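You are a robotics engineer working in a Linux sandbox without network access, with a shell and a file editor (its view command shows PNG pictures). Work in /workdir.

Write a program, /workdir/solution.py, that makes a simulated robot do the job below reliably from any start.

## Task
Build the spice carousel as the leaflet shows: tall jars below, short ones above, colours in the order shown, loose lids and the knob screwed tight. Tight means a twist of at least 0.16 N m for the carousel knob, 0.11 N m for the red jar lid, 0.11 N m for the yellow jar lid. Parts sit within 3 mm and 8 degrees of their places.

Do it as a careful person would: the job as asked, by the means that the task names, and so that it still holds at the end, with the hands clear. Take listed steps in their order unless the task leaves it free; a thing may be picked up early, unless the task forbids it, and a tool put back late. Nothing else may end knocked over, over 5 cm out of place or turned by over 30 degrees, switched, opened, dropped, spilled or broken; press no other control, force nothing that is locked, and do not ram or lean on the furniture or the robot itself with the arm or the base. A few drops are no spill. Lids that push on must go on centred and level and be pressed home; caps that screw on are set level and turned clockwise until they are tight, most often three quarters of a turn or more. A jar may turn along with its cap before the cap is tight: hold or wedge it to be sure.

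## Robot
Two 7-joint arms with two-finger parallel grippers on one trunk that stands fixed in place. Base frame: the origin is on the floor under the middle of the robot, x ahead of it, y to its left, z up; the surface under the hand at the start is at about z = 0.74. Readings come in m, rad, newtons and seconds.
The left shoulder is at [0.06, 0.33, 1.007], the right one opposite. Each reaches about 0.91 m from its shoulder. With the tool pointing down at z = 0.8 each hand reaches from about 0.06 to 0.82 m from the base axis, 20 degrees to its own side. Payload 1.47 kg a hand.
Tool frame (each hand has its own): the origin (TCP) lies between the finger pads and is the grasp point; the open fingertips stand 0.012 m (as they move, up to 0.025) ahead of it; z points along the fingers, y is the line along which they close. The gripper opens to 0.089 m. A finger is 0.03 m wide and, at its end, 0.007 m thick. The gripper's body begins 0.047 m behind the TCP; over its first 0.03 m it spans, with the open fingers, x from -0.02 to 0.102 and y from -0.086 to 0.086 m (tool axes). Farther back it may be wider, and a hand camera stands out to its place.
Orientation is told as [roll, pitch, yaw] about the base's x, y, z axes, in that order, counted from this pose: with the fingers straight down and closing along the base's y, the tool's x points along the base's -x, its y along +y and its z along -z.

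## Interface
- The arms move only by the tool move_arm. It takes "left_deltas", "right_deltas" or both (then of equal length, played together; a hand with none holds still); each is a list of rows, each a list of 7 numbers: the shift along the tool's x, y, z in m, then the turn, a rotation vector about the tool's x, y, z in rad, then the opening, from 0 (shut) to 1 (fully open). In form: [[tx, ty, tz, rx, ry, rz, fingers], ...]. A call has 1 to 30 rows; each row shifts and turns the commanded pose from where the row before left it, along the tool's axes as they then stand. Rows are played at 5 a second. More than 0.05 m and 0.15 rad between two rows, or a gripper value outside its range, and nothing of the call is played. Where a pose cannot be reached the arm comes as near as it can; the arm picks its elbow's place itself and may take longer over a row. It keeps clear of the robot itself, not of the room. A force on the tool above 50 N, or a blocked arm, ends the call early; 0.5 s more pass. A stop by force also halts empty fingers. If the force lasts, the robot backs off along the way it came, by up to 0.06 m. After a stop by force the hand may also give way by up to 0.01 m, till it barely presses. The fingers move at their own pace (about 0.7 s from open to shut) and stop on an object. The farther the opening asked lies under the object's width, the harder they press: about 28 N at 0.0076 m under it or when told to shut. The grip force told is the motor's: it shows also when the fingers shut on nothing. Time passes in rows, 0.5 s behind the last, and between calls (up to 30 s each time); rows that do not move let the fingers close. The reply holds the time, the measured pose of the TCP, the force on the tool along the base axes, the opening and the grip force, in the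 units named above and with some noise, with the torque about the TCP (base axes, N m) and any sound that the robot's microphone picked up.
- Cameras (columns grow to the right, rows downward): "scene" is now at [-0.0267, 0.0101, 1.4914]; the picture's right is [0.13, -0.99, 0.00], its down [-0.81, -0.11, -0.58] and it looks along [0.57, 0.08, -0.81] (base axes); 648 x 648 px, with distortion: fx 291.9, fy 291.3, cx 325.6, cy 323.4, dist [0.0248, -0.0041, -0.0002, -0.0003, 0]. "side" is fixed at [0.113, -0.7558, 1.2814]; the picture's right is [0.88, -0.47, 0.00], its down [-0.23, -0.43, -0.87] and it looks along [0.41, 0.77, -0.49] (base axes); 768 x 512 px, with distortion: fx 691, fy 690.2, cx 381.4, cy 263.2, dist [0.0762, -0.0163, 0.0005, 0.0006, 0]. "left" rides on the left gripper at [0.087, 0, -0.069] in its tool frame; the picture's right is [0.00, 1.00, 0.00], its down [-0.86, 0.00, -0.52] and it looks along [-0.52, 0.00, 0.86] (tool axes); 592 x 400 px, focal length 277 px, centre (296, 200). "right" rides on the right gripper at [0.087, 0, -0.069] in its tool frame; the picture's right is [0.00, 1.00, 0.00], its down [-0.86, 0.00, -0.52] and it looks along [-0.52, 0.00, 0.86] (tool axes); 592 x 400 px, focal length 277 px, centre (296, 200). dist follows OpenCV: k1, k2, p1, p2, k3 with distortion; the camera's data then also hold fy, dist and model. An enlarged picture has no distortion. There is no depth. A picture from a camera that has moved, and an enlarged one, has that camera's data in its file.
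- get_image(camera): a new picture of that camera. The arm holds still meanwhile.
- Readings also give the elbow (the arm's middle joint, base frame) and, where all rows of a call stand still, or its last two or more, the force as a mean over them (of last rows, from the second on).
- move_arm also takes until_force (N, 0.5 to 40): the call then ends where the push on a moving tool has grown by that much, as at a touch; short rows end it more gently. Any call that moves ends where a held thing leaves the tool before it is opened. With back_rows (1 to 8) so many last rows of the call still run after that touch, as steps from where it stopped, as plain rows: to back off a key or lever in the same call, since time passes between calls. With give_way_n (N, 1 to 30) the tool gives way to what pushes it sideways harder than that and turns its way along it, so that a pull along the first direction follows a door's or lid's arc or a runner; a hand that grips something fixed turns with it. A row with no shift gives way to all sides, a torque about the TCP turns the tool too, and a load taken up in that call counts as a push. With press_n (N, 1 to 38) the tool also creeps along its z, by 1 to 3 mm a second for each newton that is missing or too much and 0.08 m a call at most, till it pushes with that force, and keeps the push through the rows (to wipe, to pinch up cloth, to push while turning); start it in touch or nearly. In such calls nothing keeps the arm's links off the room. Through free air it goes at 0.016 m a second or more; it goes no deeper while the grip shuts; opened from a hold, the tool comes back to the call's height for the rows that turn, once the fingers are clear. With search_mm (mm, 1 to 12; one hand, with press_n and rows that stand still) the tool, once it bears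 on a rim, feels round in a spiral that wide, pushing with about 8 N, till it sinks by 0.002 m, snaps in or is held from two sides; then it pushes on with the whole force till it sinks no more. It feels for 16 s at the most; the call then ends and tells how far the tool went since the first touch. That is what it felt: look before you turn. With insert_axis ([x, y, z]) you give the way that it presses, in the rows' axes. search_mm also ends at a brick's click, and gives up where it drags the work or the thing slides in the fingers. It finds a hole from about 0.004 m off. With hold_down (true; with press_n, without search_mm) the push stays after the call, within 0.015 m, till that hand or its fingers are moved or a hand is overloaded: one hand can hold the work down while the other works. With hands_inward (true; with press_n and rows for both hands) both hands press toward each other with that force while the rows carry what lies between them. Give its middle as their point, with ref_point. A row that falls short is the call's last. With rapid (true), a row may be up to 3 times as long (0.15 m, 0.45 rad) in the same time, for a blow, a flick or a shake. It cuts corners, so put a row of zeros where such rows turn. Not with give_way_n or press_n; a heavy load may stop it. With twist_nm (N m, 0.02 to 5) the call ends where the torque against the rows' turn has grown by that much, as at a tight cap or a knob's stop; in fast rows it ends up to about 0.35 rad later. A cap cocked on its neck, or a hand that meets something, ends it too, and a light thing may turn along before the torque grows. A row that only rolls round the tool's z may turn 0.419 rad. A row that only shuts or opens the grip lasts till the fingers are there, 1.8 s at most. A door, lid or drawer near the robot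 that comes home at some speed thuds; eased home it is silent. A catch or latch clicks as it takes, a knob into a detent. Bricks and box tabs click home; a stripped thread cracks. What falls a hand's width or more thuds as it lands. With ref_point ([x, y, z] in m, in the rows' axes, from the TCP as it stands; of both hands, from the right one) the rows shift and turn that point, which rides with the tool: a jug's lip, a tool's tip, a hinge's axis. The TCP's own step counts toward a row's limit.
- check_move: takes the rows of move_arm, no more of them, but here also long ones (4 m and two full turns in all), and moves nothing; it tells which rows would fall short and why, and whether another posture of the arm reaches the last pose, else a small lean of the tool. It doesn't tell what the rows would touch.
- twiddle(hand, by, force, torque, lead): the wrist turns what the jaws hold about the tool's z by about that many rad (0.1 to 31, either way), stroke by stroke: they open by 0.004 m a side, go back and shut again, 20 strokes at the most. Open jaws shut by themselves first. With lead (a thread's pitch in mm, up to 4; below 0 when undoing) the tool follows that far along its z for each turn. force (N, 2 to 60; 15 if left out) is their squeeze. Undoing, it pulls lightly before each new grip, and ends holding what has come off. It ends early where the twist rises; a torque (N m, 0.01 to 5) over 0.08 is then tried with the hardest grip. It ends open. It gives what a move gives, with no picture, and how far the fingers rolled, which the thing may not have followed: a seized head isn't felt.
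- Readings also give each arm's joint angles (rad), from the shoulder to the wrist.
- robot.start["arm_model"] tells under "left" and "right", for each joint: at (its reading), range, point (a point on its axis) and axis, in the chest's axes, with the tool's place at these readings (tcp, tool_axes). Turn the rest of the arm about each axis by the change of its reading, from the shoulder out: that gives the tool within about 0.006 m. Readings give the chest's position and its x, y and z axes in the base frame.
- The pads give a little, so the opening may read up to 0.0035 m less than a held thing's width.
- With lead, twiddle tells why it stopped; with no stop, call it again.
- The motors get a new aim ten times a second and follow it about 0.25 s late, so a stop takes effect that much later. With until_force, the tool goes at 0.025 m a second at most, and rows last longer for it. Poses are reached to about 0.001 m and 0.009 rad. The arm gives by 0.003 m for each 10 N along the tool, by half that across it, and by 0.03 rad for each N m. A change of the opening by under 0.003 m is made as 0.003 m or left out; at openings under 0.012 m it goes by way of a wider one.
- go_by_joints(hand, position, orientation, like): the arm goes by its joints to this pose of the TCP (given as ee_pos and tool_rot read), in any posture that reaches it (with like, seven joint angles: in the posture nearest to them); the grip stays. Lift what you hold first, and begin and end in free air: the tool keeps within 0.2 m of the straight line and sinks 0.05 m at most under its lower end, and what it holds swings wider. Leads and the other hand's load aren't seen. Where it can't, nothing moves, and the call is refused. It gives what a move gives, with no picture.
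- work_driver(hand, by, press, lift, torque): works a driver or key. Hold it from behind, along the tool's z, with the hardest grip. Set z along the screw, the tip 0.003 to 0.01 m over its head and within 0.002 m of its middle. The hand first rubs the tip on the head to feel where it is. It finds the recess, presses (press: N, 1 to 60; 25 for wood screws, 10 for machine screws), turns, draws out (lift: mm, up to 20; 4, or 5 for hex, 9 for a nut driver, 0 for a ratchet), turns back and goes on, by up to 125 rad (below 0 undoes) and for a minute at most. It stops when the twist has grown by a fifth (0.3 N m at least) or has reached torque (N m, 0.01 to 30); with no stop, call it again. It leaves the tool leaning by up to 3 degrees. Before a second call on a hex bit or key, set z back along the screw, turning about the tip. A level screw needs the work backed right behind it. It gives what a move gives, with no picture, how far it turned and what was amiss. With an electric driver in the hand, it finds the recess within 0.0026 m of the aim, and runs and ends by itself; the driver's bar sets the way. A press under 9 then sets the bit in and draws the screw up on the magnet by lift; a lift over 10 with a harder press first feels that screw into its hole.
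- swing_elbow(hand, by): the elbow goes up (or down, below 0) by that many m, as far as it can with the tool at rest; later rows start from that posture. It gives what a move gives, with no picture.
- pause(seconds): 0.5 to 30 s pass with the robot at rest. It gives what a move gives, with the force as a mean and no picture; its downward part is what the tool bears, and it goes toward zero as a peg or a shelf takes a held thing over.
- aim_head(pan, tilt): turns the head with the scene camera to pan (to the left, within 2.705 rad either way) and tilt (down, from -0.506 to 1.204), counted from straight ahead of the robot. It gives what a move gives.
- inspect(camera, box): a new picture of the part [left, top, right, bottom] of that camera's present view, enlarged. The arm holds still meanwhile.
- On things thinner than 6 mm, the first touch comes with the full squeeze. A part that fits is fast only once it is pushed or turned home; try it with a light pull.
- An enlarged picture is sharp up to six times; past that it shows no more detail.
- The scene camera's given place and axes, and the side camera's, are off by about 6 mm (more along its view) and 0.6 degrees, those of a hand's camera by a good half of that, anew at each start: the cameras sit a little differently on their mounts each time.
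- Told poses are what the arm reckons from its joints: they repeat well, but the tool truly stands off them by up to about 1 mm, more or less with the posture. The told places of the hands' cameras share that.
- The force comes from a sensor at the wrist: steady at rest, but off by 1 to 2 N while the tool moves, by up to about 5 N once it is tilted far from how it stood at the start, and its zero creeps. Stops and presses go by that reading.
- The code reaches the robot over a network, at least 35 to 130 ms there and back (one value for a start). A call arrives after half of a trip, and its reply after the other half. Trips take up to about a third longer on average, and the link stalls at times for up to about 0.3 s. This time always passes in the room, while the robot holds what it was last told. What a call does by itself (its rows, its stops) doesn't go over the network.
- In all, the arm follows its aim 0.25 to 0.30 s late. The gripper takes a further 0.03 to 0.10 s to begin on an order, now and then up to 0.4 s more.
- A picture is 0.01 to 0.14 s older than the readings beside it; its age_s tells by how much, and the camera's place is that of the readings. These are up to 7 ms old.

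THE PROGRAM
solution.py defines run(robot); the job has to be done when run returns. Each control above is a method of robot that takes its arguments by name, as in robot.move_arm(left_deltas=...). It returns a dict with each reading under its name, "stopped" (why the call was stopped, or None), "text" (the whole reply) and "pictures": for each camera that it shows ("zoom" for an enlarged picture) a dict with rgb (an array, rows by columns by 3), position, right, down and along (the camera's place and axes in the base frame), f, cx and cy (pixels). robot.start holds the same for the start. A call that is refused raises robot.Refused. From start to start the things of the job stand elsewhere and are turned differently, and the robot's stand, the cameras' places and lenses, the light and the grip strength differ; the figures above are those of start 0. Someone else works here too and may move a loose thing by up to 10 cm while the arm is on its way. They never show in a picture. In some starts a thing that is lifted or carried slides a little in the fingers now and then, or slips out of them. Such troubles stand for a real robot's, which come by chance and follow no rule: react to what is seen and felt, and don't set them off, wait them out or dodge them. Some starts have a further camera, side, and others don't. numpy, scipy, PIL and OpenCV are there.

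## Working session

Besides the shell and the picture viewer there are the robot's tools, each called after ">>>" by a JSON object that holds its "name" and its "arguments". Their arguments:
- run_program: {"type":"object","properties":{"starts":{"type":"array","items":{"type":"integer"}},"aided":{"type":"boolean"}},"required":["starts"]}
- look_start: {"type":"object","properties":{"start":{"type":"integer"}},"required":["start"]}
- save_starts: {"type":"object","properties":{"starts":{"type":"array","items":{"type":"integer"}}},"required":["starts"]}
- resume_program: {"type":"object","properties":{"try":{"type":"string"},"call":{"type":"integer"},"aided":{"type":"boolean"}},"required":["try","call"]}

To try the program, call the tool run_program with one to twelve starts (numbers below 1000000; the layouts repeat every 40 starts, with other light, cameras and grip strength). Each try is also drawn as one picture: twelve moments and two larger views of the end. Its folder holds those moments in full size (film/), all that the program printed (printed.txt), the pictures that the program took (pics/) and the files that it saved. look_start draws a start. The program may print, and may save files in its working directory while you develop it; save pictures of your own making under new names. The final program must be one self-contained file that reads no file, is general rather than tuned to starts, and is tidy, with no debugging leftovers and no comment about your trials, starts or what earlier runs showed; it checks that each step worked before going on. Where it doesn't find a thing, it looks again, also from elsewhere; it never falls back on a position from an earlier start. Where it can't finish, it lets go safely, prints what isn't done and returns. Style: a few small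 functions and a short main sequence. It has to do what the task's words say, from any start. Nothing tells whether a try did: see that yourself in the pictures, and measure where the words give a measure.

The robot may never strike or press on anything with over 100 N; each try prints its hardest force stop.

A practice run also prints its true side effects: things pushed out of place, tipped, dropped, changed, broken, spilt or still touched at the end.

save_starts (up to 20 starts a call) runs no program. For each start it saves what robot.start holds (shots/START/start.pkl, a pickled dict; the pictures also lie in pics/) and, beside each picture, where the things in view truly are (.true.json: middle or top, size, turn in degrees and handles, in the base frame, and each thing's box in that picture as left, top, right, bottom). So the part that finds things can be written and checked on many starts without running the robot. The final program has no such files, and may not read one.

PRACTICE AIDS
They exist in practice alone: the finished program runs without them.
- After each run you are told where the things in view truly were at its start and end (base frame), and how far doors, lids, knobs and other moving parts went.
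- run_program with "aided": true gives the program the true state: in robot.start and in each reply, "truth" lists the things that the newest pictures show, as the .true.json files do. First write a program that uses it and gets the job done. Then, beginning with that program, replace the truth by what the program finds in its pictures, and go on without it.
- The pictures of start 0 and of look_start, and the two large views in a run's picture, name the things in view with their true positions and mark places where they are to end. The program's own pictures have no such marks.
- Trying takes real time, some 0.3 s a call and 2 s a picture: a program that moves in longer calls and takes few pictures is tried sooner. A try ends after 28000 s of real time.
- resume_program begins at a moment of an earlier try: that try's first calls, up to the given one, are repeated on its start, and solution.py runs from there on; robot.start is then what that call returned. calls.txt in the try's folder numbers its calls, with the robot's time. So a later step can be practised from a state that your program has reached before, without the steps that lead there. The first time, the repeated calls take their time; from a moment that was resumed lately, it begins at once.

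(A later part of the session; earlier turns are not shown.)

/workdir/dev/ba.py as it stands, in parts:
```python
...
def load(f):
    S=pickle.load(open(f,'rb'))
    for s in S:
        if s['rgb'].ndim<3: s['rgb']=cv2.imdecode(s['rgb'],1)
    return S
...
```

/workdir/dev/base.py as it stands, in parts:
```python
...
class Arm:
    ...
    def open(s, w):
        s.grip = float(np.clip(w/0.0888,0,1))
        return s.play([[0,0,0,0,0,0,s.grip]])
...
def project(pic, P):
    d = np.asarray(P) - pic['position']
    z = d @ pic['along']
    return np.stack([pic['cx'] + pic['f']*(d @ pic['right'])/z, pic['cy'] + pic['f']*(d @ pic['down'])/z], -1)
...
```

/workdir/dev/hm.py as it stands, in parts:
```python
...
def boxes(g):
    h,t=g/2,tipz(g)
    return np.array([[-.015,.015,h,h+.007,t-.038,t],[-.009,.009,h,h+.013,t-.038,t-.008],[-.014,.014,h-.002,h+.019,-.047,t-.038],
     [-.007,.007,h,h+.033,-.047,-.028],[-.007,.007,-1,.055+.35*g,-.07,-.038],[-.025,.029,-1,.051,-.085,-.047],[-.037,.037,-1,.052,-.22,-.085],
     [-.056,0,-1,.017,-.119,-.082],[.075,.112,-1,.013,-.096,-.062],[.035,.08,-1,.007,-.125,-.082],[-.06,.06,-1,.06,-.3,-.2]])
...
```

```bash
cd /workdir/dev; cat > p1.py <<'E'
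"""Builds the spice carousel. Lengths are in metres, angles in radians, places in the base frame."""
import cv2
import numpy as np
from scipy.spatial.transform import Rotation

UP = np.array([0.0, 0.0, 1.0])
MAT = 0.746
CELL = 0.0025
TABLE = (0.30, 1.00, -0.62, 0.74)
POCKET_CIRCLE = 0.058
COLOURS = ("red", "yellow", "green", "blue", "black", "white")      # anticlockwise from above
TINTS = {"red": (0.35, -0.95, -0.95), "yellow": (0.6, 0.25, -1.3), "green": (-0.75, 0.05, -0.6),
         "blue": (-0.7, -0.3, 0.45), "black": (-0.8, -0.9, -0.85), "white": (0.5, 0.38, 0.38),
         "wood": (-0.3, -0.85, -1.05), "mat": (0.0, 0.0, 0.0)}   # log of the colour over the mat's


def rot(vector):
    return Rotation.from_rotvec(vector).as_matrix()


def unit(v):
    return v / np.maximum(np.linalg.norm(v, axis=-1, keepdims=True), 1e-12)


def wrap(angle, period=2 * np.pi):
    return (angle + period / 2) % period - period / 2


def level(angle):
    """The level unit vector of an azimuth."""
    return np.stack([np.cos(angle), np.sin(angle), np.zeros_like(angle)], -1)


def bearing(v):
    return np.arctan2(v[1], v[0])


def swing_from(a, b):
    """The shortest turn that takes direction a to direction b, as a rotation vector."""
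    axis = np.cross(a, b)
    return unit(axis) * np.arctan2(np.linalg.norm(axis), a @ b)


# ---------------------------------------------------------------- models of the parts and the hand

class Shape:
    """A turned part: its profile (radius, height), further circles on it, and where it is coloured."""

    def __init__(self, profile, circles=(), paint=(), pockets=()):
        self.r, self.z = np.array(profile, float).T / 1000
        self.height = self.z[-1]
        rims = [(0, r, z) for r, z in (*profile, *circles)]
        rims += [(POCKET_CIRCLE * level(k * np.pi / 3), r, z) for r, z in pockets for k in range(6)]
        self.rims, self.tangents = np.hstack([self.circle(c, r / 1000, z / 1000) for c, r, z in rims])
        self.paint = np.vstack([self.circle(0, r / 1000, z / 1000)[0] for r, z in paint or profile])
        self.walls = np.array([(np.interp(z, self.z[i:i + 2], self.r[i:i + 2]), z, dr / dz)
                               for i, (dr, dz) in enumerate(zip(np.diff(self.r), np.diff(self.z))) if dz > 0
                               for z in np.arange(self.z[i] + 0.0015, self.z[i + 1] - 0.001, 0.003)])

    @staticmethod
    def circle(centre, r, z):
        a = np.linspace(0, 2 * np.pi, 12 + int(r * 900), endpoint=False)
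        return np.array([centre + r * level(a) + z * UP, level(a + np.pi / 2)])

    def outline(self, eye):
        """Points and tangents of the rims, and of the silhouette as seen from eye."""
        r, z, slope = self.walls.T
        cosine = (r + slope * (eye[2] - z)) / max(np.hypot(*eye[:2]), 1e-6)
        r, z, slope, cosine = (np.tile(v[abs(cosine) < 1], 2)[:, None] for v in (r, z, slope, cosine))
        out = level(bearing(eye) + np.arccos(cosine[:, 0]) * np.repeat([1, -1], len(r) // 2))
        return np.vstack([self.rims, r * out + z * UP]), np.vstack([self.tangents, unit(slope * out + UP)])


def jar_shape(height, label, lidded):
    rims = [(21, z) for z in label]
    band = [(21.2, z) for z in np.linspace(label[0] + 2, label[1] - 2, 4)]
    if lidded:
        return Shape([(21, 0), (21, height - 12), (21.5, height - 12), (21.5, height + 2)], rims,
                     band + [(12, height + 2.2), (21.7, height - 5)])
    return Shape([(21, 0), (21, height - 11), (18, height - 11), (18, height)], rims + [(16, height)], band)


SHAPES = {
    "foot": Shape([(75, 0), (75, 18), (4, 18), (4, 168), (3.1, 171)], paint=[(30, 18.2), (60, 18.2)]),
    "tray": Shape([(85, 0), (85, 5), (12.5, 5), (12.5, 30)], [(4.2, 30)], [(25, 5.2), (58, 5.2)],
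                  pockets=[(22.3, 14), (25.5, 14)]),
    "ring": Shape([(20, 0), (20, 8)], [(5.5, 8)], [(10, 8.2), (15, 8.2)]),
    "sleeve": Shape([(11.2, 0), (11.2, 70)], [(5.7, 70), (5.7, 0)]),
    "knob": Shape([(12, 0), (12, 15), (8.5, 36), (16.5, 41), (16.5, 54), (11, 60)]),
    "lid": Shape([(21.5, 0), (21.5, 14)], paint=[(8, 14.2), (15, 14.2), (21.7, 7)]),
    "tall": jar_shape(82, (16, 53), True), "open tall": jar_shape(82, (16, 53), False),
    "short": jar_shape(52, (11, 34), True), "open short": jar_shape(52, (11, 34), False),
}


class Thing:
    """A part with its pose: p is the middle of its underside, the third column of R its axis."""

    def __init__(self, kind, colour=None, p=None, R=np.eye(3)):
        self.kind, self.colour, self.p, self.R = kind, colour, p, R

    def __str__(self):
        return f"{self.kind} jar ({self.colour})" if "tall" in self.kind or "short" in self.kind else self.kind

    @property
    def shape(self):
        return SHAPES[self.kind]

    def at(self, height):
        return self.p + height * self.R[:, 2]

    @property
    def middle(self):
        return self.at(self.shape.height / 2)

    @property
    def tilt(self):
        return np.arccos(np.clip(self.R[2, 2], -1, 1))

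    def moved(self, p, R=np.eye(3)):
        return Thing(self.kind, self.colour, np.array(p, float), R)

    def holds(self, points, margin=0.0):
        """Which points lie in the part, grown by margin."""
        q, s = (points - self.p) @ self.R, self.shape
        return np.hypot(q[..., 0], q[..., 1]) < np.interp(q[..., 2], s.z, s.r, -1, -1) + margin

    def in_sight(self, points, eye, others=()):
        """Which of these points on the part are not hidden from eye by the part itself or by others."""
        rays = points[:, None] + unit(eye - points)[:, None] * np.r_[0.001, 0.003:0.15:0.005][:, None]
        hidden = self.holds(rays, -0.0003).any(1)
        for other in others:
            gap = np.linalg.norm(rays[:, ::4] - other.middle, axis=2).min(initial=1)
            if other is not self and gap < other.shape.r.max() + other.shape.height / 2 + 0.01:
                hidden |= other.holds(rays[:, 1:], 0.0015).any(1)
        return ~hidden

    def outline(self, eye, others=()):
        points, tangents = self.shape.outline((eye - self.p) @ self.R)
        points, tangents = self.p + points @ self.R.T, tangents @ self.R.T
        seen = self.in_sight(points, eye, others)
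        return points[seen], tangents[seen]


def tip_reach(gap):
    """How far the fingertips stand ahead of the TCP at this opening."""
    return np.sqrt(0.0547 ** 2 - (gap / 2 - 0.0094) ** 2) - 0.030


def hand_boxes(gap):
    """The +y half of the hand as boxes (x0, x1, y0, y1, z0, z1) in the tool frame, fingers first."""
    h, t = gap / 2, tip_reach(gap)
    return np.array([
        [-0.015, 0.015, h, h + 0.007, t - 0.038, t], [-0.009, 0.009, h, h + 0.013, t - 0.038, t - 0.008],
        [-0.014, 0.014, h - 0.002, h + 0.019, -0.047, t - 0.038], [-0.007, 0.007, h, h + 0.033, -0.047, -0.028],
        [-0.007, 0.007, 0, 0.055 + 0.35 * gap, -0.07, -0.038], [-0.025, 0.029, 0, 0.051, -0.085, -0.047],
        [-0.037, 0.037, 0, 0.052, -0.22, -0.085], [-0.056, 0, 0, 0.017, -0.119, -0.082],
        [0.075, 0.112, 0, 0.013, -0.096, -0.062], [0.035, 0.08, 0, 0.007, -0.125, -0.082],
        [-0.06, 0.06, 0, 0.06, -0.3, -0.2]])


def box_corners(boxes):
    """The corners of the boxes and of their mirror images."""
    corners = np.stack([boxes[:, [i, j, k]] for i in (0, 1) for j in (2, 3) for k in (4, 5)], 1)
    return np.vstack([corners, corners * [1, -1, 1]])


# ---------------------------------------------------------------- seeing

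CAMERA_AT = np.array([0.0867, 0.0, -0.0688])
CAMERA_AXES = rot([0, -0.5435, 0]) @ rot([0, 0, np.pi / 2])


class Camera:
    """What is learnt about a hand camera: the error of its mount and the colour in which it shows the mat."""

    def __init__(self):
        self.mount = np.zeros(6)
        self.mat = np.zeros(3)


class View:
    """One picture of a hand camera."""

    def __init__(self, picture, camera, gap):
        self.camera, self.f = camera, picture["f"]
        self.centre = np.array([picture["cx"], picture["cy"]]) - 0.5
        self.told_p = np.array(picture["position"])
        self.told_R = Rotation.from_matrix(np.column_stack([picture[k] for k in ("right", "down", "along")])).as_matrix()
        self.image = np.log(cv2.GaussianBlur(np.float32(picture["rgb"]), (0, 0), 0.7) + 20)
        fingers = np.ones(self.image.shape[:2], np.uint8)
        fingers[3:-3, 3:-3] = 0
        for q in (box_corners(hand_boxes(gap)[:6] + [-0.002, 0.002] * 3) - CAMERA_AT) @ CAMERA_AXES:
            u = self.centre + self.f * q[:, :2] / np.maximum(q[:, 2:], 0.005)
            cv2.fillConvexPoly(fingers, cv2.convexHull(np.int32(u)), 1)
        self.clear = np.float32(1 - fingers)

    @property
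    def p(self):
        return self.told_p + self.told_R @ self.camera.mount[:3]

    @property
    def R(self):
        return self.told_R @ rot(self.camera.mount[3:])

    def project(self, points):
        q = (points - self.p) @ self.R
        return self.centre + self.f * q[..., :2] / np.maximum(q[..., 2:], 0.005)

    def sample(self, image, pixels):
        return cv2.remap(image, np.float32(pixels), None, cv2.INTER_LINEAR)

    def shows(self, points):
        return self.sample(self.clear, self.project(points)[None])[0] > 0.99 if len(points) else np.zeros(0, bool)

    def flat(self, image, corner, size, z):
        """The image as laid on the level plane z: a grid of size (nx, ny) that starts at corner."""
        K = np.array([[self.f, 0, self.centre[0]], [0, self.f, self.centre[1]], [0, 0, 1]])
        H = K @ self.R.T @ np.column_stack([[0, CELL, 0], [CELL, 0, 0], np.r_[corner, z] - self.p])
        return cv2.warpPerspective(image, H, size[::-1], flags=cv2.INTER_LINEAR | cv2.WARP_INVERSE_MAP)

    def edges(self, thing, others, span):
        """Looks up to span across the thing's outline for edges: points, normals, edge pixels, weights."""
        points, tangents = thing.outline(self.p, others)
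        shown = self.shows(points)
        if shown.sum() < 8:
            return None
        points, u = points[shown], self.project(points[shown])
        normals = unit(self.project(points + 1e-4 * tangents[shown]) - u)[:, ::-1] * [1, -1]
        span = max(span * self.f / np.linalg.norm(thing.middle - self.p), 1.5)
        offsets = np.arange(-np.ceil(span) - 1, np.ceil(span) + 1.1, 0.5)
        lines = u[:, None] + offsets[:, None] * normals[:, None]
        along = normals[:, None, ::-1] * [1, -1]
        colours = sum(self.sample(self.image, lines + k * along) for k in (-1, 0, 1)) / 3
        slope = np.linalg.norm(colours[:, 2:] - colours[:, :-2], axis=2)
        a, b, c, offsets = slope[:, :-2], slope[:, 1:-1], slope[:, 2:], offsets[2:-2]
        peaks = np.where((b >= a) & (b > c) & (self.sample(self.clear, lines[:, 2:-2]) > 0.99), b, 0)
        best = np.arange(len(u)), np.argmax(np.sqrt(peaks) * np.exp(-0.7 * (offsets / span) ** 2), 1)
        shift = offsets[best[1]] + 0.25 * (a - c)[best] / np.minimum((a - 2 * b + c)[best], -1e-6)
        return points, normals, u + np.clip(shift, -span, span)[:, None] * normals, np.minimum(peaks[best] / 0.12, 1) ** 2


STANDING = np.array([0.02, 0.02, 1e-5, 1e-5, 1e-5, 1e-5])          # how freely a fit may shift and turn a part
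FREE = np.array([0.01, 0.01, 0.01, 0.2, 0.2, 1e-5])
MOUNT = np.array([0.004, 0.004, 0.004, 0.01, 0.01, 0.01])


def fit(things, views, freedom, others=(), spans=(0.005, 0.003, 0.0015, 0.001), cameras=()):
    """Moves the things, and the mounts of the cameras given, till their outlines lie on the views' edges.

    Returns for each thing the share of its visible outline that is borne out."""
    sigma = np.concatenate([freedom + (t.kind == "tray") * np.r_[0, 0, 0, 0, 0, 0.3] for t in things]
                           + [MOUNT] * len(cameras))
    total = np.concatenate([np.zeros(6 * len(things))] + [c.mount for c in cameras])
    for span in spans:
        found = [(i, v, (e[0] - t.p) @ t.R, *e[1:]) for i, t in enumerate(things) for v in views
                 if (e := v.edges(t, others, span))]
        for _ in range(3):
            A, b = np.diag(sigma ** -2.0), -total / sigma ** 2
            hits, counts = np.zeros(len(things)), np.full(len(things), 10.0)
            for i, view, local, normals, pixels, weights in found:
                t, R = things[i], view.R
                q = (t.p + local @ t.R.T - view.p) @ R
                error = ((view.centre + view.f * q[:, :2] / q[:, 2:] - pixels) * normals).sum(1)
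                g = view.f / q[:, 2:] * np.c_[normals, -(normals * q[:, :2]).sum(1) / q[:, 2]]
                J, index = np.c_[g @ R.T, np.cross(local, g @ R.T @ t.R)], np.arange(6) + 6 * i
                if view.camera in cameras:
                    J = np.c_[J, -g, np.cross(g, q)]
                    index = np.r_[index, np.arange(6) + 6 * (len(things) + cameras.index(view.camera))]
                pixel = q[:, 2] / view.f
                w = weights / (1 + (error / np.maximum(span / 3 / pixel, 0.4)) ** 2)
                A[np.ix_(index, index)] += J.T @ (J * w[:, None])
                b[index] -= J.T @ (w * error)
                hits[i] += np.sqrt(weights) @ (abs(error) < np.maximum(0.0007 / pixel, 0.8))
                counts[i] += len(error)
            step = np.linalg.solve(A, b)
            total += step
            for t, d in zip(things, step.reshape(-1, 6)):
                t.p, t.R = t.p + d[:3], t.R @ rot(d[3:])
            for camera, mount in zip(cameras, total.reshape(-1, 6)[len(things):]):
                camera.mount = mount.copy()
    return hits / counts


def tint_of(thing, views, others=()):
    """The colour of the thing's coloured faces over that of the mat, as a logarithm."""
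    points, samples = thing.p + thing.shape.paint @ thing.R.T, [np.zeros((1, 3))]
    for view in views:
        seen = points[view.shows(points) & thing.in_sight(points, view.p, others)]
        if len(seen):
            samples.append(view.sample(view.image, view.project(seen)[None])[0] - view.camera.mat)
    return np.median(np.vstack(samples), 0)


def colour_of(thing, views, others=()):
    off = np.array(list(TINTS.values())) - tint_of(thing, views, others)
    return list(TINTS)[np.argmin(np.linalg.norm(off - 0.6 * off.mean(1, keepdims=True), axis=1))]


class EdgeStack:
    """The edges on which the views agree, in level slices over a part of the table."""

    STEP = 0.004

    def __init__(self, views, region=TABLE):
        self.views, self.corner, self.slices = views, np.array(region[::2]), {}
        self.size = tuple(int(n) for n in (np.array(region[1::2]) - self.corner) / CELL)

    def slice(self, k):
        """Strength and doubled direction of the edges at height k * STEP, as complex numbers."""
        if k not in self.slices:
            total, seen = np.zeros((*self.size, 2), np.float32), np.zeros(self.size, np.float32)
            for view in self.views:
                image, clear = (view.flat(i, self.corner, self.size, k * self.STEP) for i in (view.image, view.clear))
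                gx, gy = (cv2.Sobel(image, -1, *d, scale=0.125) for d in ((0, 1), (1, 0)))
                xx, yy, xy = (cv2.transform(v, np.ones((1, 3))) for v in (gx * gx, gy * gy, gx * gy))
                clear = cv2.erode(clear, None)
                total += np.dstack([xx - yy, 2 * xy]) * (clear / (xx + yy + 0.05 ** 2))[..., None]
                seen += clear
            total = cv2.GaussianBlur(total / (seen[..., None] + 0.5), (0, 0), 0.6)
            self.slices[k] = np.pad(total, ((48, 48), (48, 48), (0, 0)))
        return self.slices[k]

    def match(self, thing):
        """How well the thing, as it is turned and as high as it is, fits with its middle over each cell."""
        points, tangents = thing.outline(thing.middle + 0.4 * UP)
        cells = np.rint((points - thing.middle)[:, :2] / CELL).astype(int) + 48
        total = np.zeros((*self.size, 2), np.float32)
        for (i, j), z, (x, y, _) in zip(cells, points[:, 2], tangents):
            part = self.slice(round(z / self.STEP))[i:i + self.size[0], j:j + self.size[1]]
            total += cv2.multiply(part, (y * y - x * x, -2 * x * y, 0, 0))
        return total.sum(2) / len(points)

    def guesses(self, poses, count):
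        """The best places for a thing that may be posed in any of these ways, best first."""
        scores = np.array([self.match(t) for t in poses])
        best = scores.max(0)
        cells = np.argwhere(best >= cv2.dilate(best, np.ones((9, 9))))
        for i, j in cells[np.argsort(-best[tuple(cells.T)])[:count]]:
            t = poses[scores[:, i, j].argmax()]
            t = t.moved(t.p + np.r_[self.corner + CELL * np.array([i, j]) - t.middle[:2], 0], t.R)
            t.score = best[i, j]
            yield t
E
cat > lib.py <<'E'
import sys,pickle,json,glob,time; sys.path.insert(0,'/workdir/dev')
from p1 import *
np.set_printoptions(suppress=True,linewidth=190,precision=3)
R0=np.diag([-1.,1,-1])
def views_of(f,tool=False):
    S=pickle.load(open(f,'rb')); C={'left':Camera(),'right':Camera()}; V=[]
    for s in S:
        if s['cam'] not in C: continue
        s['rgb']=cv2.imdecode(s['rgb'],1); c=s['cam']; st=s['state']
        v=View(s,C[c],st[c+'_opening']); v.rgb=s['rgb']; V.append(v)
        if tool:
            R=Rotation.from_euler('xyz',st[c+'_tool_rot']).as_matrix()@R0; v.told_p=np.array(st[c+'_ee_pos'])+R@CAMERA_AT; v.told_R=R@CAMERA_AXES
    return V,list(C.values())
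NAMES={'paprika':('open tall','red'),'cumin':('open tall','yellow'),'oregano':('tall','green'),'salt':('tall','blue'),'pepper':('tall','black'),'garlic':('tall','white'),'chili':('open short','red'),'turmeric':('short','yellow'),'coriander':('short','green'),'thyme':('short','blue'),'cloves':('short','black'),'ginger':('short','white'),'foot':('foot','wood'),'tray':('tray',None),'ring':('ring','white'),'sleeve':('sleeve',None),'knob':('knob','wood')}
def truth(st):
    out=[]
    for f in glob.glob(f'/workdir/shots/{st%40}/pics/*.true.json'):
        for t in json.load(open(f))['things']:
            k=[v for n,v in NAMES.items() if n in t['name']]
            if not k or any(np.allclose(t['centre'],o.c) for o in out): continue
            o=Thing(*k[0],R=rot([0,0,np.radians(t['yaw']+30)])); o.c=np.array(t['centre']); o.p=np.r_[o.c[:2],MAT]; o.t=t['tilt']; out.append(o)
    return out
def draw(v,things,sc=2,mask=True):
    im=v.rgb[...,::-1].copy()
    if mask: im[cv2.morphologyEx(v.clear,cv2.MORPH_GRADIENT,np.ones((2,2)))>0]=(255,0,255)
    im=cv2.resize(im,None,fx=sc,fy=sc,interpolation=cv2.INTER_CUBIC)
    for t in things:
        P,_=t.outline(v.p,things); P=P[v.shows(P)]
        for u in (v.project(P)+0.5)*sc: cv2.circle(im,(int(u[0]),int(u[1])),0,(0,255,0),1 if sc<3 else 2)
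    return im
E
cat > t.py <<'E'
from lib import *
for st in (0,13,14,24):
  for tool in (False,True):
    V,C=views_of(f'../runs/028_start{st}/survey.pkl',tool); T=[t for t in truth(st) if t.t<2]
    t0=time.time(); q=fit(T,V,STANDING,T,(0.007,0.005,0.003,0.0015,0.001),C)
    d=np.array([t.p[:2]-t.c[:2] for t in T])*1000
    print(st,tool,round(time.time()-t0,1),'q',q.mean().round(3),'d',d.mean(0),d.std(0),[(c.mount*1000).round(1) for c in C])
    if st==0 and not tool: print([(t.kind,round(x,2)) for t,x in zip(T,q)]); cv2.imwrite('a.png',np.vstack([draw(V[i],T) for i in (6,9)]))
E
python3 t.py
```

```text
0 False 2.3 q 0.639 d [-0.75  -0.934] [0.456 0.321] [array([-0.1,  3. , -2.6, -5.7,  0.5, -3.6]), array([-3.4,  1.2, -1.3,  0.1, -2. ,  1.5])]
[('foot', np.float64(0.52)), ('ring', np.float64(0.64)), ('sleeve', np.float64(0.56)), ('tray', np.float64(0.78)), ('open tall', np.float64(0.68)), ('open tall', np.float64(0.58)), ('tall', np.float64(0.72)), ('tall', np.float64(0.7)), ('tall', np.float64(0.74)), ('tall', np.float64(0.69)), ('tray', np.float64(0.72)), ('open short', np.float64(0.45)), ('short', np.float64(0.56)), ('short', np.float64(0.63)), ('short', np.float64(0.64)), ('short', np.float64(0.61))]
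0 True 2.3 q 0.65 d [-0.243 -0.431] [0.394 0.375] [array([ 0.2,  2.9, -2.9, -6.7, -0.4, -0.7]), array([-3. ,  1.2, -1.5,  0.2, -2.7,  4.5])]
13 False 2.1 q 0.619 d [-0.737  0.29 ] [0.828 1.342] [array([ 1.3, -2.4, -2.7,  2.1,  3.5, -5.4]), array([-0.4, -1.8,  2.6, -1.7,  0.9,  3.2])]
13 True 2.1 q 0.642 d [-0.422 -0.087] [0.526 0.568] [array([ 0.4, -2.5, -2.5,  2.2,  5.6, -5.6]), array([-0.3, -2.2,  2.7, -2.7,  1.2,  2.3])]
14 False 2.1 q 0.6 d [-0.726 -0.007] [0.58  1.181] [array([ 0.8,  2.5, -8.8,  0.5, -3.1,  0.2]), array([-2.3, -3.2, -7. , -4.6,  5.2,  0.1])]
14 True 2.1 q 0.653 d [-0.082  0.033] [0.499 0.668] [array([ 1.2,  2.1, -8.5, -1.2, -4.1, -0.2]), array([-1.5, -2.9, -8.8, -4.4,  3.4,  3.3])]
24 False 2.0 q 0.67 d [ 0.759 -0.025] [0.84  0.483] [array([-1.4, -2.2, -7.9, -1.8,  1.7,  8.1]), array([-1.3,  0.4, -4.3, -1.3, -3.5,  2.6])]
24 True 2.0 q 0.682 d [ 0.203 -0.154] [0.388 0.449] [array([-1.5, -2.3, -7.9, -2.1,  2.2,  6. ]), array([-1.9,  1.4, -4.5,  0. , -2.4, -0.5])]
```

View /workdir/dev/a.png

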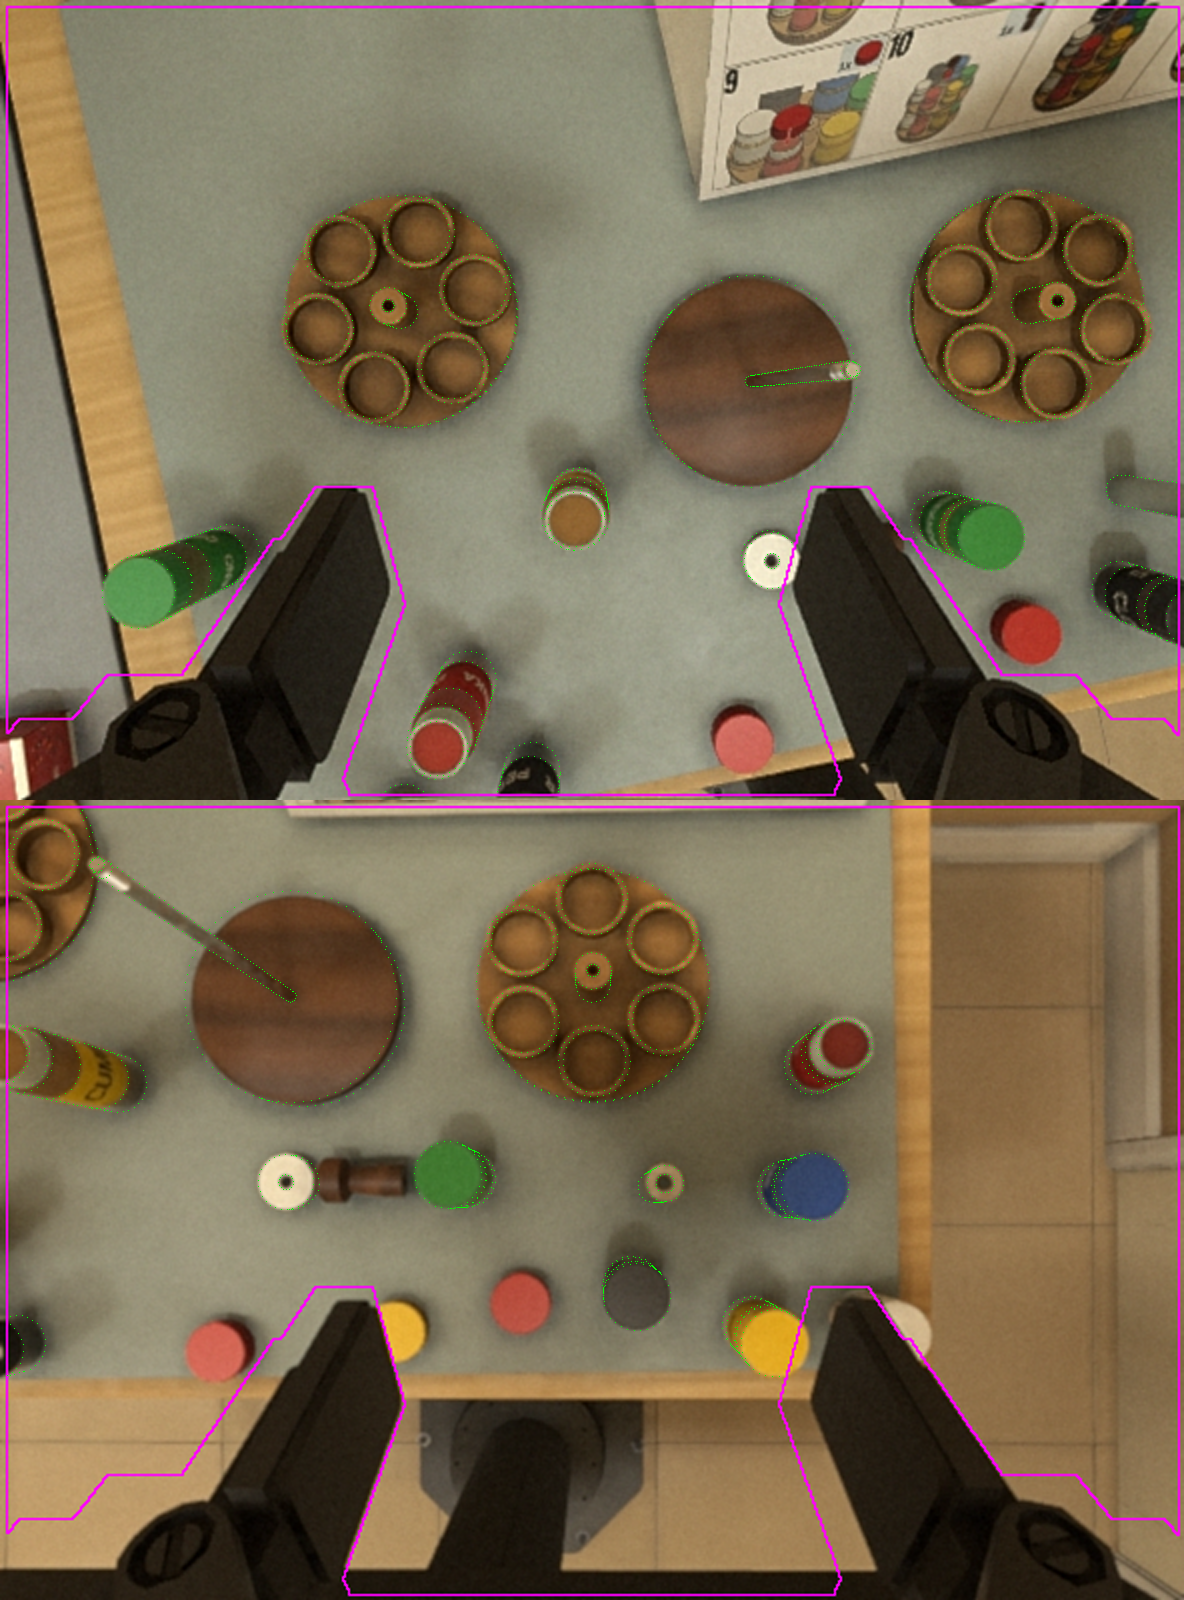

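```bash
cd /workdir/dev; python3 - <<'E'
s=open('p1.py').read()
a=s.index('    def __init__(self, picture, camera, gap):'); b=s.index('    def project(self, points):')
s=s[:a]+'''    def __init__(self, picture, camera, tool_p, tool_R, gap):
        self.camera, self.tool_p, self.tool_R, self.gap = camera, tool_p, tool_R, gap
        self.f, self.centre = picture["f"], np.array([picture["cx"], picture["cy"]]) - 0.5
        self.image = np.log(cv2.GaussianBlur(np.float32(picture["rgb"]), (0, 0), 0.7) + 20)
        self.update()

    def update(self):
        """Places the camera by what is known of its mount, and masks the fingers."""
        self.p = self.tool_p + self.tool_R @ (CAMERA_AT + CAMERA_AXES @ self.camera.mount[:3])
        self.R = self.tool_R @ CAMERA_AXES @ rot(self.camera.mount[3:])
        self.clear = np.pad(np.ones(np.array(self.image.shape[:2]) - 6, np.float32), 3)
        for corners in box_corners(hand_boxes(self.gap)[:6] + [-0.001, 0.001] * 3):
            pixels = self.project(self.tool_p + corners @ self.tool_R.T)
            cv2.fillConvexPoly(self.clear, cv2.convexHull(np.int32(pixels)), 0)

'''+s[b:]
s=s.replace('''                camera.mount = mount.copy()
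''','''                camera.mount = mount.copy()
            for view in views if cameras else ():
                view.update()
''')
open('p1.py','w').write(s)
s=open('lib.py').read()
a=s.index("        v=View(s,C[c]"); b=s.index("    return V,list")
s=s[:a]+"        R=Rotation.from_euler('xyz',st[c+'_tool_rot']).as_matrix()@R0\n        v=View(s,C[c],np.array(st[c+'_ee_pos']),R,st[c+'_opening']); v.rgb=s['rgb']; V.append(v)\n"+s[b:]
open('lib.py','w').write(s)
E
cat > t.py <<'E'
from lib import *
for st in map(int,sys.argv[1:]):
    V,C=views_of(f'../runs/028_start{st}/survey.pkl'); TT=truth(st)
    def near(t): 
        o=min(TT,key=lambda o:np.linalg.norm(o.c[:2]-t.middle[:2])); d=np.linalg.norm(o.c[:2]-t.middle[:2])
        return f'{o.kind}-{o.colour}-{d*1000:.0f}' if d<0.012 else str(t.middle[:2].round(2))
    t0=time.time(); E=EdgeStack(V); P=np.array([0,0,MAT])
    foot=list(E.guesses([Thing('foot',None,P)],3)); trays=list(E.guesses([Thing('tray',None,P,rot(UP*a)) for a in np.arange(0,1.04,0.13)],5))
    print(st,round(time.time()-t0,1),[(near(t),round(float(t.score),2)) for t in foot+trays])
    T=[foot[0]]+trays[:2]; q=fit(T,V,STANDING,T,(0.008,0.005,0.003,0.0015),C); print(q,[(c.mount*1000).round(1) for c in C])
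    grid=np.array([(x,y,MAT) for x in np.arange(-.2,.1,.01) for y in np.arange(-.3,.35,.01)])+np.r_[T[0].p[:2],0]
    for c in C: c.mat=np.median(np.vstack([v.sample(v.image,v.project(grid)[None])[0][v.shows(grid)] for v in V if v.camera is c]),0); print('mat',np.exp(c.mat)-20)
    E=EdgeStack(V)
    for k,n in (('tall',7),('open tall',5),('short',8),('open short',4),('lid',6),('ring',3),('sleeve',3)):
        G=list(E.guesses([Thing(k,None,P)],n)); print(k,round(time.time()-t0,1))
        for g in G: 
            q=fit([g],V,STANDING,T)[0]; print('    ',near(g),round(float(g.score),2),round(q,2),tint_of(g,V,T).round(2),colour_of(g,V,T))
E
python3 t.py 0 14
```

```text
0 1.2 [('foot-wood-4', 0.36), ('tray-None-1', 0.28), ('tray-None-11', 0.25), ('tray-None-2', 0.5), ('tray-None-4', 0.45), ('[ 0.66 -0.07]', 0.22), ('[ 0.7  -0.13]', 0.21), ('[ 0.61 -0.07]', 0.2)]
[0.53  0.67  0.739] [array([ 0.1,  2.7, -3.5, -7.1, -0.3, -0.7]), array([-4. ,  1.3, -2.9,  0. ,  0. ,  4.2])]
mat [123.454 120.134 100.475]
mat [121.918 107.627  82.045]
tall 1.7
     tall-white-0 0.77 0.69 [ 0.06 -0.02 -0.1 ] mat
     tall-blue-0 0.71 0.64 [-0.38 -0.3  -0.18] mat
     tall-green-0 0.7 0.71 [-0.53 -0.24 -0.55] green
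     tall-black-1 0.6 0.65 [-0.51 -0.54 -0.54] black
     open tall-red-6 0.44 0.3 [-0.11 -0.45 -0.48] mat
     open tall-yellow-5 0.43 0.29 [-0.06 -0.19 -0.59] wood
     short-yellow-5 0.34 0.24 [ 0.01 -0.07 -0.48] mat
open tall 2.1
     open tall-red-0 0.69 0.68 [-0.19 -0.54 -0.56] wood
     open tall-yellow-1 0.64 0.56 [-0.04 -0.2  -0.68] wood
     tall-blue-0 0.46 0.4 [-0.4  -0.39 -0.27] mat
     tall-green-0 0.44 0.45 [-0.5  -0.32 -0.57] black
     short-yellow-4 0.39 0.22 [-0.08 -0.22 -0.6 ] wood
short 2.5
     [ 0.39 -0.32] 0.78 0.53 [-0.02 -0.04 -0.04] mat
     short-blue-1 0.76 0.62 [-0.48 -0.34 -0.03] mat
     short-yellow-1 0.75 0.56 [-0.04 -0.16 -0.61] wood
     short-green-0 0.7 0.61 [-0.53 -0.27 -0.53] mat
     short-black-1 0.66 0.61 [-0.53 -0.53 -0.51] black
     open short-red-4 0.5 0.35 [-0.17 -0.49 -0.52] wood
     open tall-yellow-1 0.46 0.47 [-0.06 -0.19 -0.59] wood
     open tall-red-0 0.4 0.57 [-0.16 -0.48 -0.51] wood
open short 3.1
     open short-red-2 0.64 0.48 [-0.19 -0.53 -0.55] wood
     short-yellow-1 0.48 0.32 [-0.14 -0.27 -0.65] wood
     short-blue-4 0.43 0.27 [-0.48 -0.37 -0.14] mat
     short-green-0 0.42 0.38 [-0.53 -0.35 -0.55] black
lid 3.4
     [0.38 0.01] 0.81 0.66 [ 0.46  0.26 -0.71] yellow
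     [ 0.4  -0.07] 0.8 0.69 [ 0.25 -0.6  -0.6 ] wood
     [0.37 0.14] 0.75 0.71 [ 0.33 -0.46 -0.45] wood
     [ 0.67 -0.18] 0.69 0.8 [-0.14 -0.38 -0.69] wood
     [ 0.61 -0.08] 0.68 0.83 [-0.08 -0.32 -0.61] wood
     [0.67 0.35] 0.68 0.93 [-0.12 -0.39 -0.68] wood
ring 3.6
     ring-white-1 0.76 0.62 [0.51 0.5  0.52] white
     [ 0.67 -0.08] 0.5 0.35 [ 0.01 -0.22 -0.51] mat
     [0.72 0.38] 0.48 0.44 [-0.07 -0.34 -0.67] wood
sleeve 3.8
     sleeve-None-1 0.7 0.56 [-0.07 -0.08 -0.08] mat
     [ 0.8  -0.26] 0.46 0.31 [-0.23 -0.46 -0.5 ] mat
     [0.67 0.71] 0.32 0.3 [-0.22 -0.36 -0.31] mat
14 1.2 [('foot-wood-10', 0.34), ('tray-None-10', 0.28), ('tray-None-8', 0.26), ('tray-None-9', 0.57), ('tray-None-8', 0.45), ('[ 0.82 -0.16]', 0.22), ('[ 0.8  -0.06]', 0.21), ('[ 0.84 -0.11]', 0.21)]
[0.336 0.645 0.544] [array([-3. , -2.5, -7.2, -9.1,  2.3, -8.3]), array([-0.9, -0.1, -9.3,  0.8,  1.8,  1.8])]
mat [129.924 120.405  95.299]
mat [102.596  94.378  72.895]
tall 1.6
     tall-white-4 0.74 0.4 [0.11 0.06 0.03] mat
     tall-blue-2 0.7 0.5 [-0.42 -0.26  0.06] mat
     tall-green-0 0.65 0.41 [-0.56 -0.34 -0.56] black
     tall-black-1 0.49 0.54 [-0.7  -0.74 -0.73] black
     open tall-yellow-5 0.42 0.33 [-0.1  -0.25 -0.57] mat
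     open tall-red-3 0.35 0.34 [-0.01 -0.53 -0.57] wood
     [0.78 0.33] 0.33 0.27 [-0.09 -0.28 -0.58] wood
open tall 2.1
     open tall-red-1 0.62 0.43 [-0.08 -0.63 -0.67] wood
     open tall-yellow-2 0.59 0.45 [-0.18 -0.34 -0.78] wood
     tall-blue-2 0.49 0.33 [-0.3  -0.26 -0.1 ] mat
     tall-green-3 0.43 0.32 [-0.56 -0.41 -0.65] black
     tall-white-7 0.37 0.27 [ 0.1   0.04 -0.03] mat
short 2.5
     short-yellow-0 0.8 0.52 [ 0.05 -0.12 -0.87] wood
     [ 0.6  -0.36] 0.8 0.77 [0.1  0.06 0.06] mat
     short-blue-2 0.7 0.53 [-0.6  -0.43 -0.09] mat
     short-green-1 0.63 0.58 [-0.59 -0.25 -0.56] green
     short-black-2 0.59 0.64 [-0.59 -0.61 -0.59] black
     open short-red-7 0.46 0.31 [-0.15 -0.52 -0.5 ] wood
     tall-blue-1 0.43 0.5 [-0.42 -0.27 -0.06] mat
     open tall-yellow-1 0.36 0.43 [-0.14 -0.3  -0.62] wood
open short 3.0
     short-yellow-1 0.57 0.41 [-0.04 -0.19 -0.84] wood
     open short-red-1 0.54 0.58 [-0.15 -0.7  -0.72] wood
     short-blue-3 0.54 0.38 [-0.55 -0.43 -0.13] mat
     short-green-4 0.43 0.33 [-0.53 -0.3  -0.59] black
lid 3.3
     [0.67 0.26] 0.82 0.47 [ 0.44  0.22 -1.06] yellow
     [ 0.54 -0.13] 0.76 0.63 [ 0.24 -0.69 -0.75] red
     [0.56 0.19] 0.75 0.43 [ 0.25 -0.7  -0.74] red
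     [ 0.81 -0.06] 0.68 0.72 [-0.05 -0.28 -0.55] wood
     [ 0.82 -0.16] 0.65 0.74 [-0.07 -0.3  -0.59] wood
     [0.91 0.32] 0.65 0.73 [-0.18 -0.44 -0.75] wood
ring 3.6
     ring-white-4 0.58 0.42 [0.46 0.42 0.44] white
     [0.67 0.26] 0.53 0.45 [ 0.52  0.31 -1.36] yellow
     [ 0.81 -0.06] 0.5 0.5 [ 0.02 -0.21 -0.5 ] mat
sleeve 3.7
     sleeve-None-1 0.68 0.57 [-0.02 -0.04 -0.06] mat
     [ 0.94 -0.29] 0.45 0.51 [-0.26 -0.44 -0.55] black
     [ 0.98 -0.04] 0.41 0.31 [ 0.15  0.04 -0.08] mat
```

```bash
cd /workdir/dev; cat >> p1.py <<'E'


def resting(thing, tilt, yaw, ground=MAT):
    """The thing, tilted towards yaw, with its lowest point on the ground."""
    R = rot(yaw * UP) @ rot([0, tilt, 0])
    return thing.moved((ground - (thing.shape.rims @ R[2]).min()) * UP, R)


def overlap(a, b):
    return any(t.holds(o.p + 0.8 * (o.shape.rims - o.shape.height / 2 * UP) @ o.R.T + o.shape.height / 2 * o.R[:, 2]).any()
               or t.holds(o.middle) or (t.kind == "tray" and np.linalg.norm(o.middle - t.middle) < 0.075 and o.p[2] < t.p[2] + 0.003)
               for t, o in ((a, b), (b, a)))


def settle(thing, views, others, spans=(0.005, 0.003, 0.0015, 0.001)):
    """Fits a loose thing, and stands it on the mat if that is how it looks. Returns how well it is borne out."""
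    share = fit([thing], views, FREE, others, spans)[0]
    if thing.tilt < 0.07 and abs(thing.p[2] - MAT) < 0.003:
        thing.p, thing.R = np.r_[thing.at(thing.shape.height)[:2], MAT], rot(bearing(thing.R[:, 0]) * UP)
        share = fit([thing], views, STANDING, others, spans[-2:])[0]
    return share


def candidates(stack, kind, count, toppled):
    sample = Thing(kind)
    if toppled:
        poses = [resting(sample, tilt, yaw, MAT - 0.003) for tilt in (1.55, 1.0, 0.3) for yaw in np.arange(24) * np.pi / 12]
    else:
        poses = [resting(sample, 0, yaw) for yaw in np.arange(8 if kind == "tray" else 1) * np.pi / 24]
    return stack.guesses(poses, count)


def search(wanted, views, known, region=TABLE):
    """Gives the wanted things their places, standing or toppled. Returns those that weren't found."""
    stack, wanted, known = EdgeStack(views, region), list(wanted), list(known)
    for toppled, least in ((False, 0.45), (True, 0.35)):
        for kinds in (("foot", "tray"), SHAPES):
            found = []
            for kind in {t.kind for t in wanted} & set(kinds):
                for guess in candidates(stack, kind, 3 if kind in ("foot", "tray") else 30, toppled):
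                    if guess.score > 0.2 and not any(overlap(guess, t) for t in known):
                        found.append(guess)
            found.sort(key=lambda g: -g.score)
            for guess in found:
                if any(t.kind == guess.kind for t in wanted) and not any(overlap(guess, t) for t in known):
                    share = settle(guess, views, known)
                    colour = colour_of(guess, views, known)
                    match = [t for t in wanted if t.kind == guess.kind and t.colour in (None, colour)]
                    if VERBOSE: print(guess.kind, guess.middle, round(guess.tilt, 2), round(float(guess.score), 2), round(share, 2), colour, tint_of(guess, views, known), bool(match and share > least))
                    if match and share > least:
                        match[0].p, match[0].R = guess.p, guess.R
                        wanted.remove(match[0])
                        known.append(match[0])
    return wanted


def calibrate(views, cameras):
    """Learns the cameras' mounts and the mat's colour from the plainest things in view."""
    for spans in ((0.012, 0.008, 0.005, 0.003), (0.006, 0.004, 0.002, 0.001)):
        stack = EdgeStack(views)
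        things = [t for kind, count in (("foot", 1), ("tray", 2), ("tall", 3), ("short", 4), ("ring", 1))
                  for t in candidates(stack, kind, count, False)]
        shares = fit(things, views, STANDING, things, spans, cameras)
    grid = np.mgrid[-0.2:0.1:0.01, -0.3:0.35:0.01, 0:1].reshape(3, -1).T + things[0].p
    for camera in cameras:
        camera.mat = np.median(np.vstack([v.sample(v.image, v.project(grid)[None])[0][v.shows(grid)]
                                          for v in views if v.camera is camera]), 0)
    return np.median(shares)
VERBOSE=False
E
cat > t.py <<'E'
from lib import *
import p1
out={}
for st in map(int,sys.argv[1:]):
    V,C=views_of(f'../runs/028_start{st}/survey.pkl'); T=[t for t in truth(st) if t.t<2]
    t0=time.time(); q=calibrate(V,C); m1=np.array([c.mount for c in C]); t1=time.time()-t0
    q2=fit(T,V,STANDING,T,(0.003,0.0015,0.001),C); m2=np.array([c.mount for c in C])
    print(st,round(t1,1),round(q,2),np.median(q2).round(2),(abs(m1-m2).max(0)*1000).round(1))
    for t,q in zip(T,q2): out.setdefault((t.kind,t.colour),[]).append([*tint_of(t,V,T),q])
for k,v in out.items(): v=np.array(v); print(k,v.mean(0).round(2),v.min(0).round(2),v.max(0).round(2))
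E
python3 t.py 0 3 4 13 14 24 29 31 33 34 36
```

```text
0 4.9 0.66 0.66 [0.  0.5 0.4 1.1 0.1 0.2]
3 4.7 0.71 0.68 [0.1 0.2 0.1 0.4 0.2 0. ]
4 4.9 0.57 0.55 [0.5 0.5 0.5 0.7 0.7 0.8]
13 4.9 0.71 0.69 [0.6 0.2 0.2 0.2 1.2 0.4]
14 4.8 0.73 0.67 [0.6 0.7 0.2 1.4 0.9 0.4]
24 4.6 0.73 0.7 [0.1 0.2 0.2 0.5 0.2 0.1]
29 4.7 0.72 0.66 [0.2 0.4 0.3 1.  0.4 0.2]
31 4.7 0.58 0.54 [0.3 0.3 0.2 0.8 0.6 0.1]
33 4.5 0.72 0.7 [0.1 0.1 0.1 0.2 0.2 0.2]
34 4.4 0.74 0.73 [0.2 0.2 0.2 0.6 0.4 0.2]
36 4.5 0.74 0.72 [0.1 0.2 0.2 0.4 0.2 0.2]
('foot', 'wood') [-0.24 -0.49 -0.66  0.48] [-0.26 -0.54 -0.71  0.38] [-0.2  -0.46 -0.6   0.55]
('ring', 'white') [0.54 0.54 0.56 0.64] [0.47 0.48 0.5  0.6 ] [0.58 0.59 0.65 0.69]
('sleeve', None) [ 0.01 -0.   -0.01  0.59] [-0.12 -0.08 -0.09  0.43] [0.14 0.12 0.13 0.68]
('tray', None) [-0.09 -0.32 -0.62  0.77] [-0.16 -0.4  -0.72  0.58] [-0.02 -0.25 -0.53  0.85]
('open tall', 'red') [-0.1  -0.48 -0.5   0.63] [-0.19 -0.57 -0.61  0.51] [ 0.01 -0.41 -0.42  0.7 ]
('open tall', 'yellow') [-0.02 -0.15 -0.64  0.62] [-0.17 -0.35 -0.8   0.54] [ 0.06 -0.06 -0.44  0.69]
('tall', 'green') [-0.47 -0.16 -0.45  0.73] [-0.56 -0.33 -0.56  0.58] [-0.36 -0.06 -0.3   0.79]
('tall', 'blue') [-0.36 -0.23  0.03  0.7 ] [-0.42 -0.3  -0.19  0.57] [-0.29 -0.15  0.21  0.76]
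('tall', 'black') [-0.56 -0.57 -0.56  0.68] [-0.68 -0.7  -0.69  0.55] [-0.49 -0.48 -0.48  0.73]
('tall', 'white') [0.14 0.13 0.11 0.73] [ 0.07 -0.02 -0.11  0.63] [0.23 0.24 0.27 0.83]
('open short', 'red') [-0.21 -0.58 -0.59  0.61] [-0.26 -0.71 -0.71  0.42] [-0.16 -0.52 -0.5   0.72]
('short', 'yellow') [ 0.08 -0.06 -0.72  0.59] [-0.02 -0.16 -0.89  0.37] [ 0.15  0.05 -0.59  0.73]
('short', 'green') [-0.55 -0.24 -0.52  0.68] [-0.62 -0.36 -0.64  0.54] [-0.51 -0.17 -0.44  0.77]
('short', 'blue') [-0.54 -0.34  0.01  0.66] [-0.58 -0.39 -0.07  0.49] [-0.48 -0.29  0.1   0.76]
('short', 'black') [-0.52 -0.51 -0.49  0.69] [-0.6  -0.6  -0.62  0.52] [-0.42 -0.41 -0.39  0.77]
```

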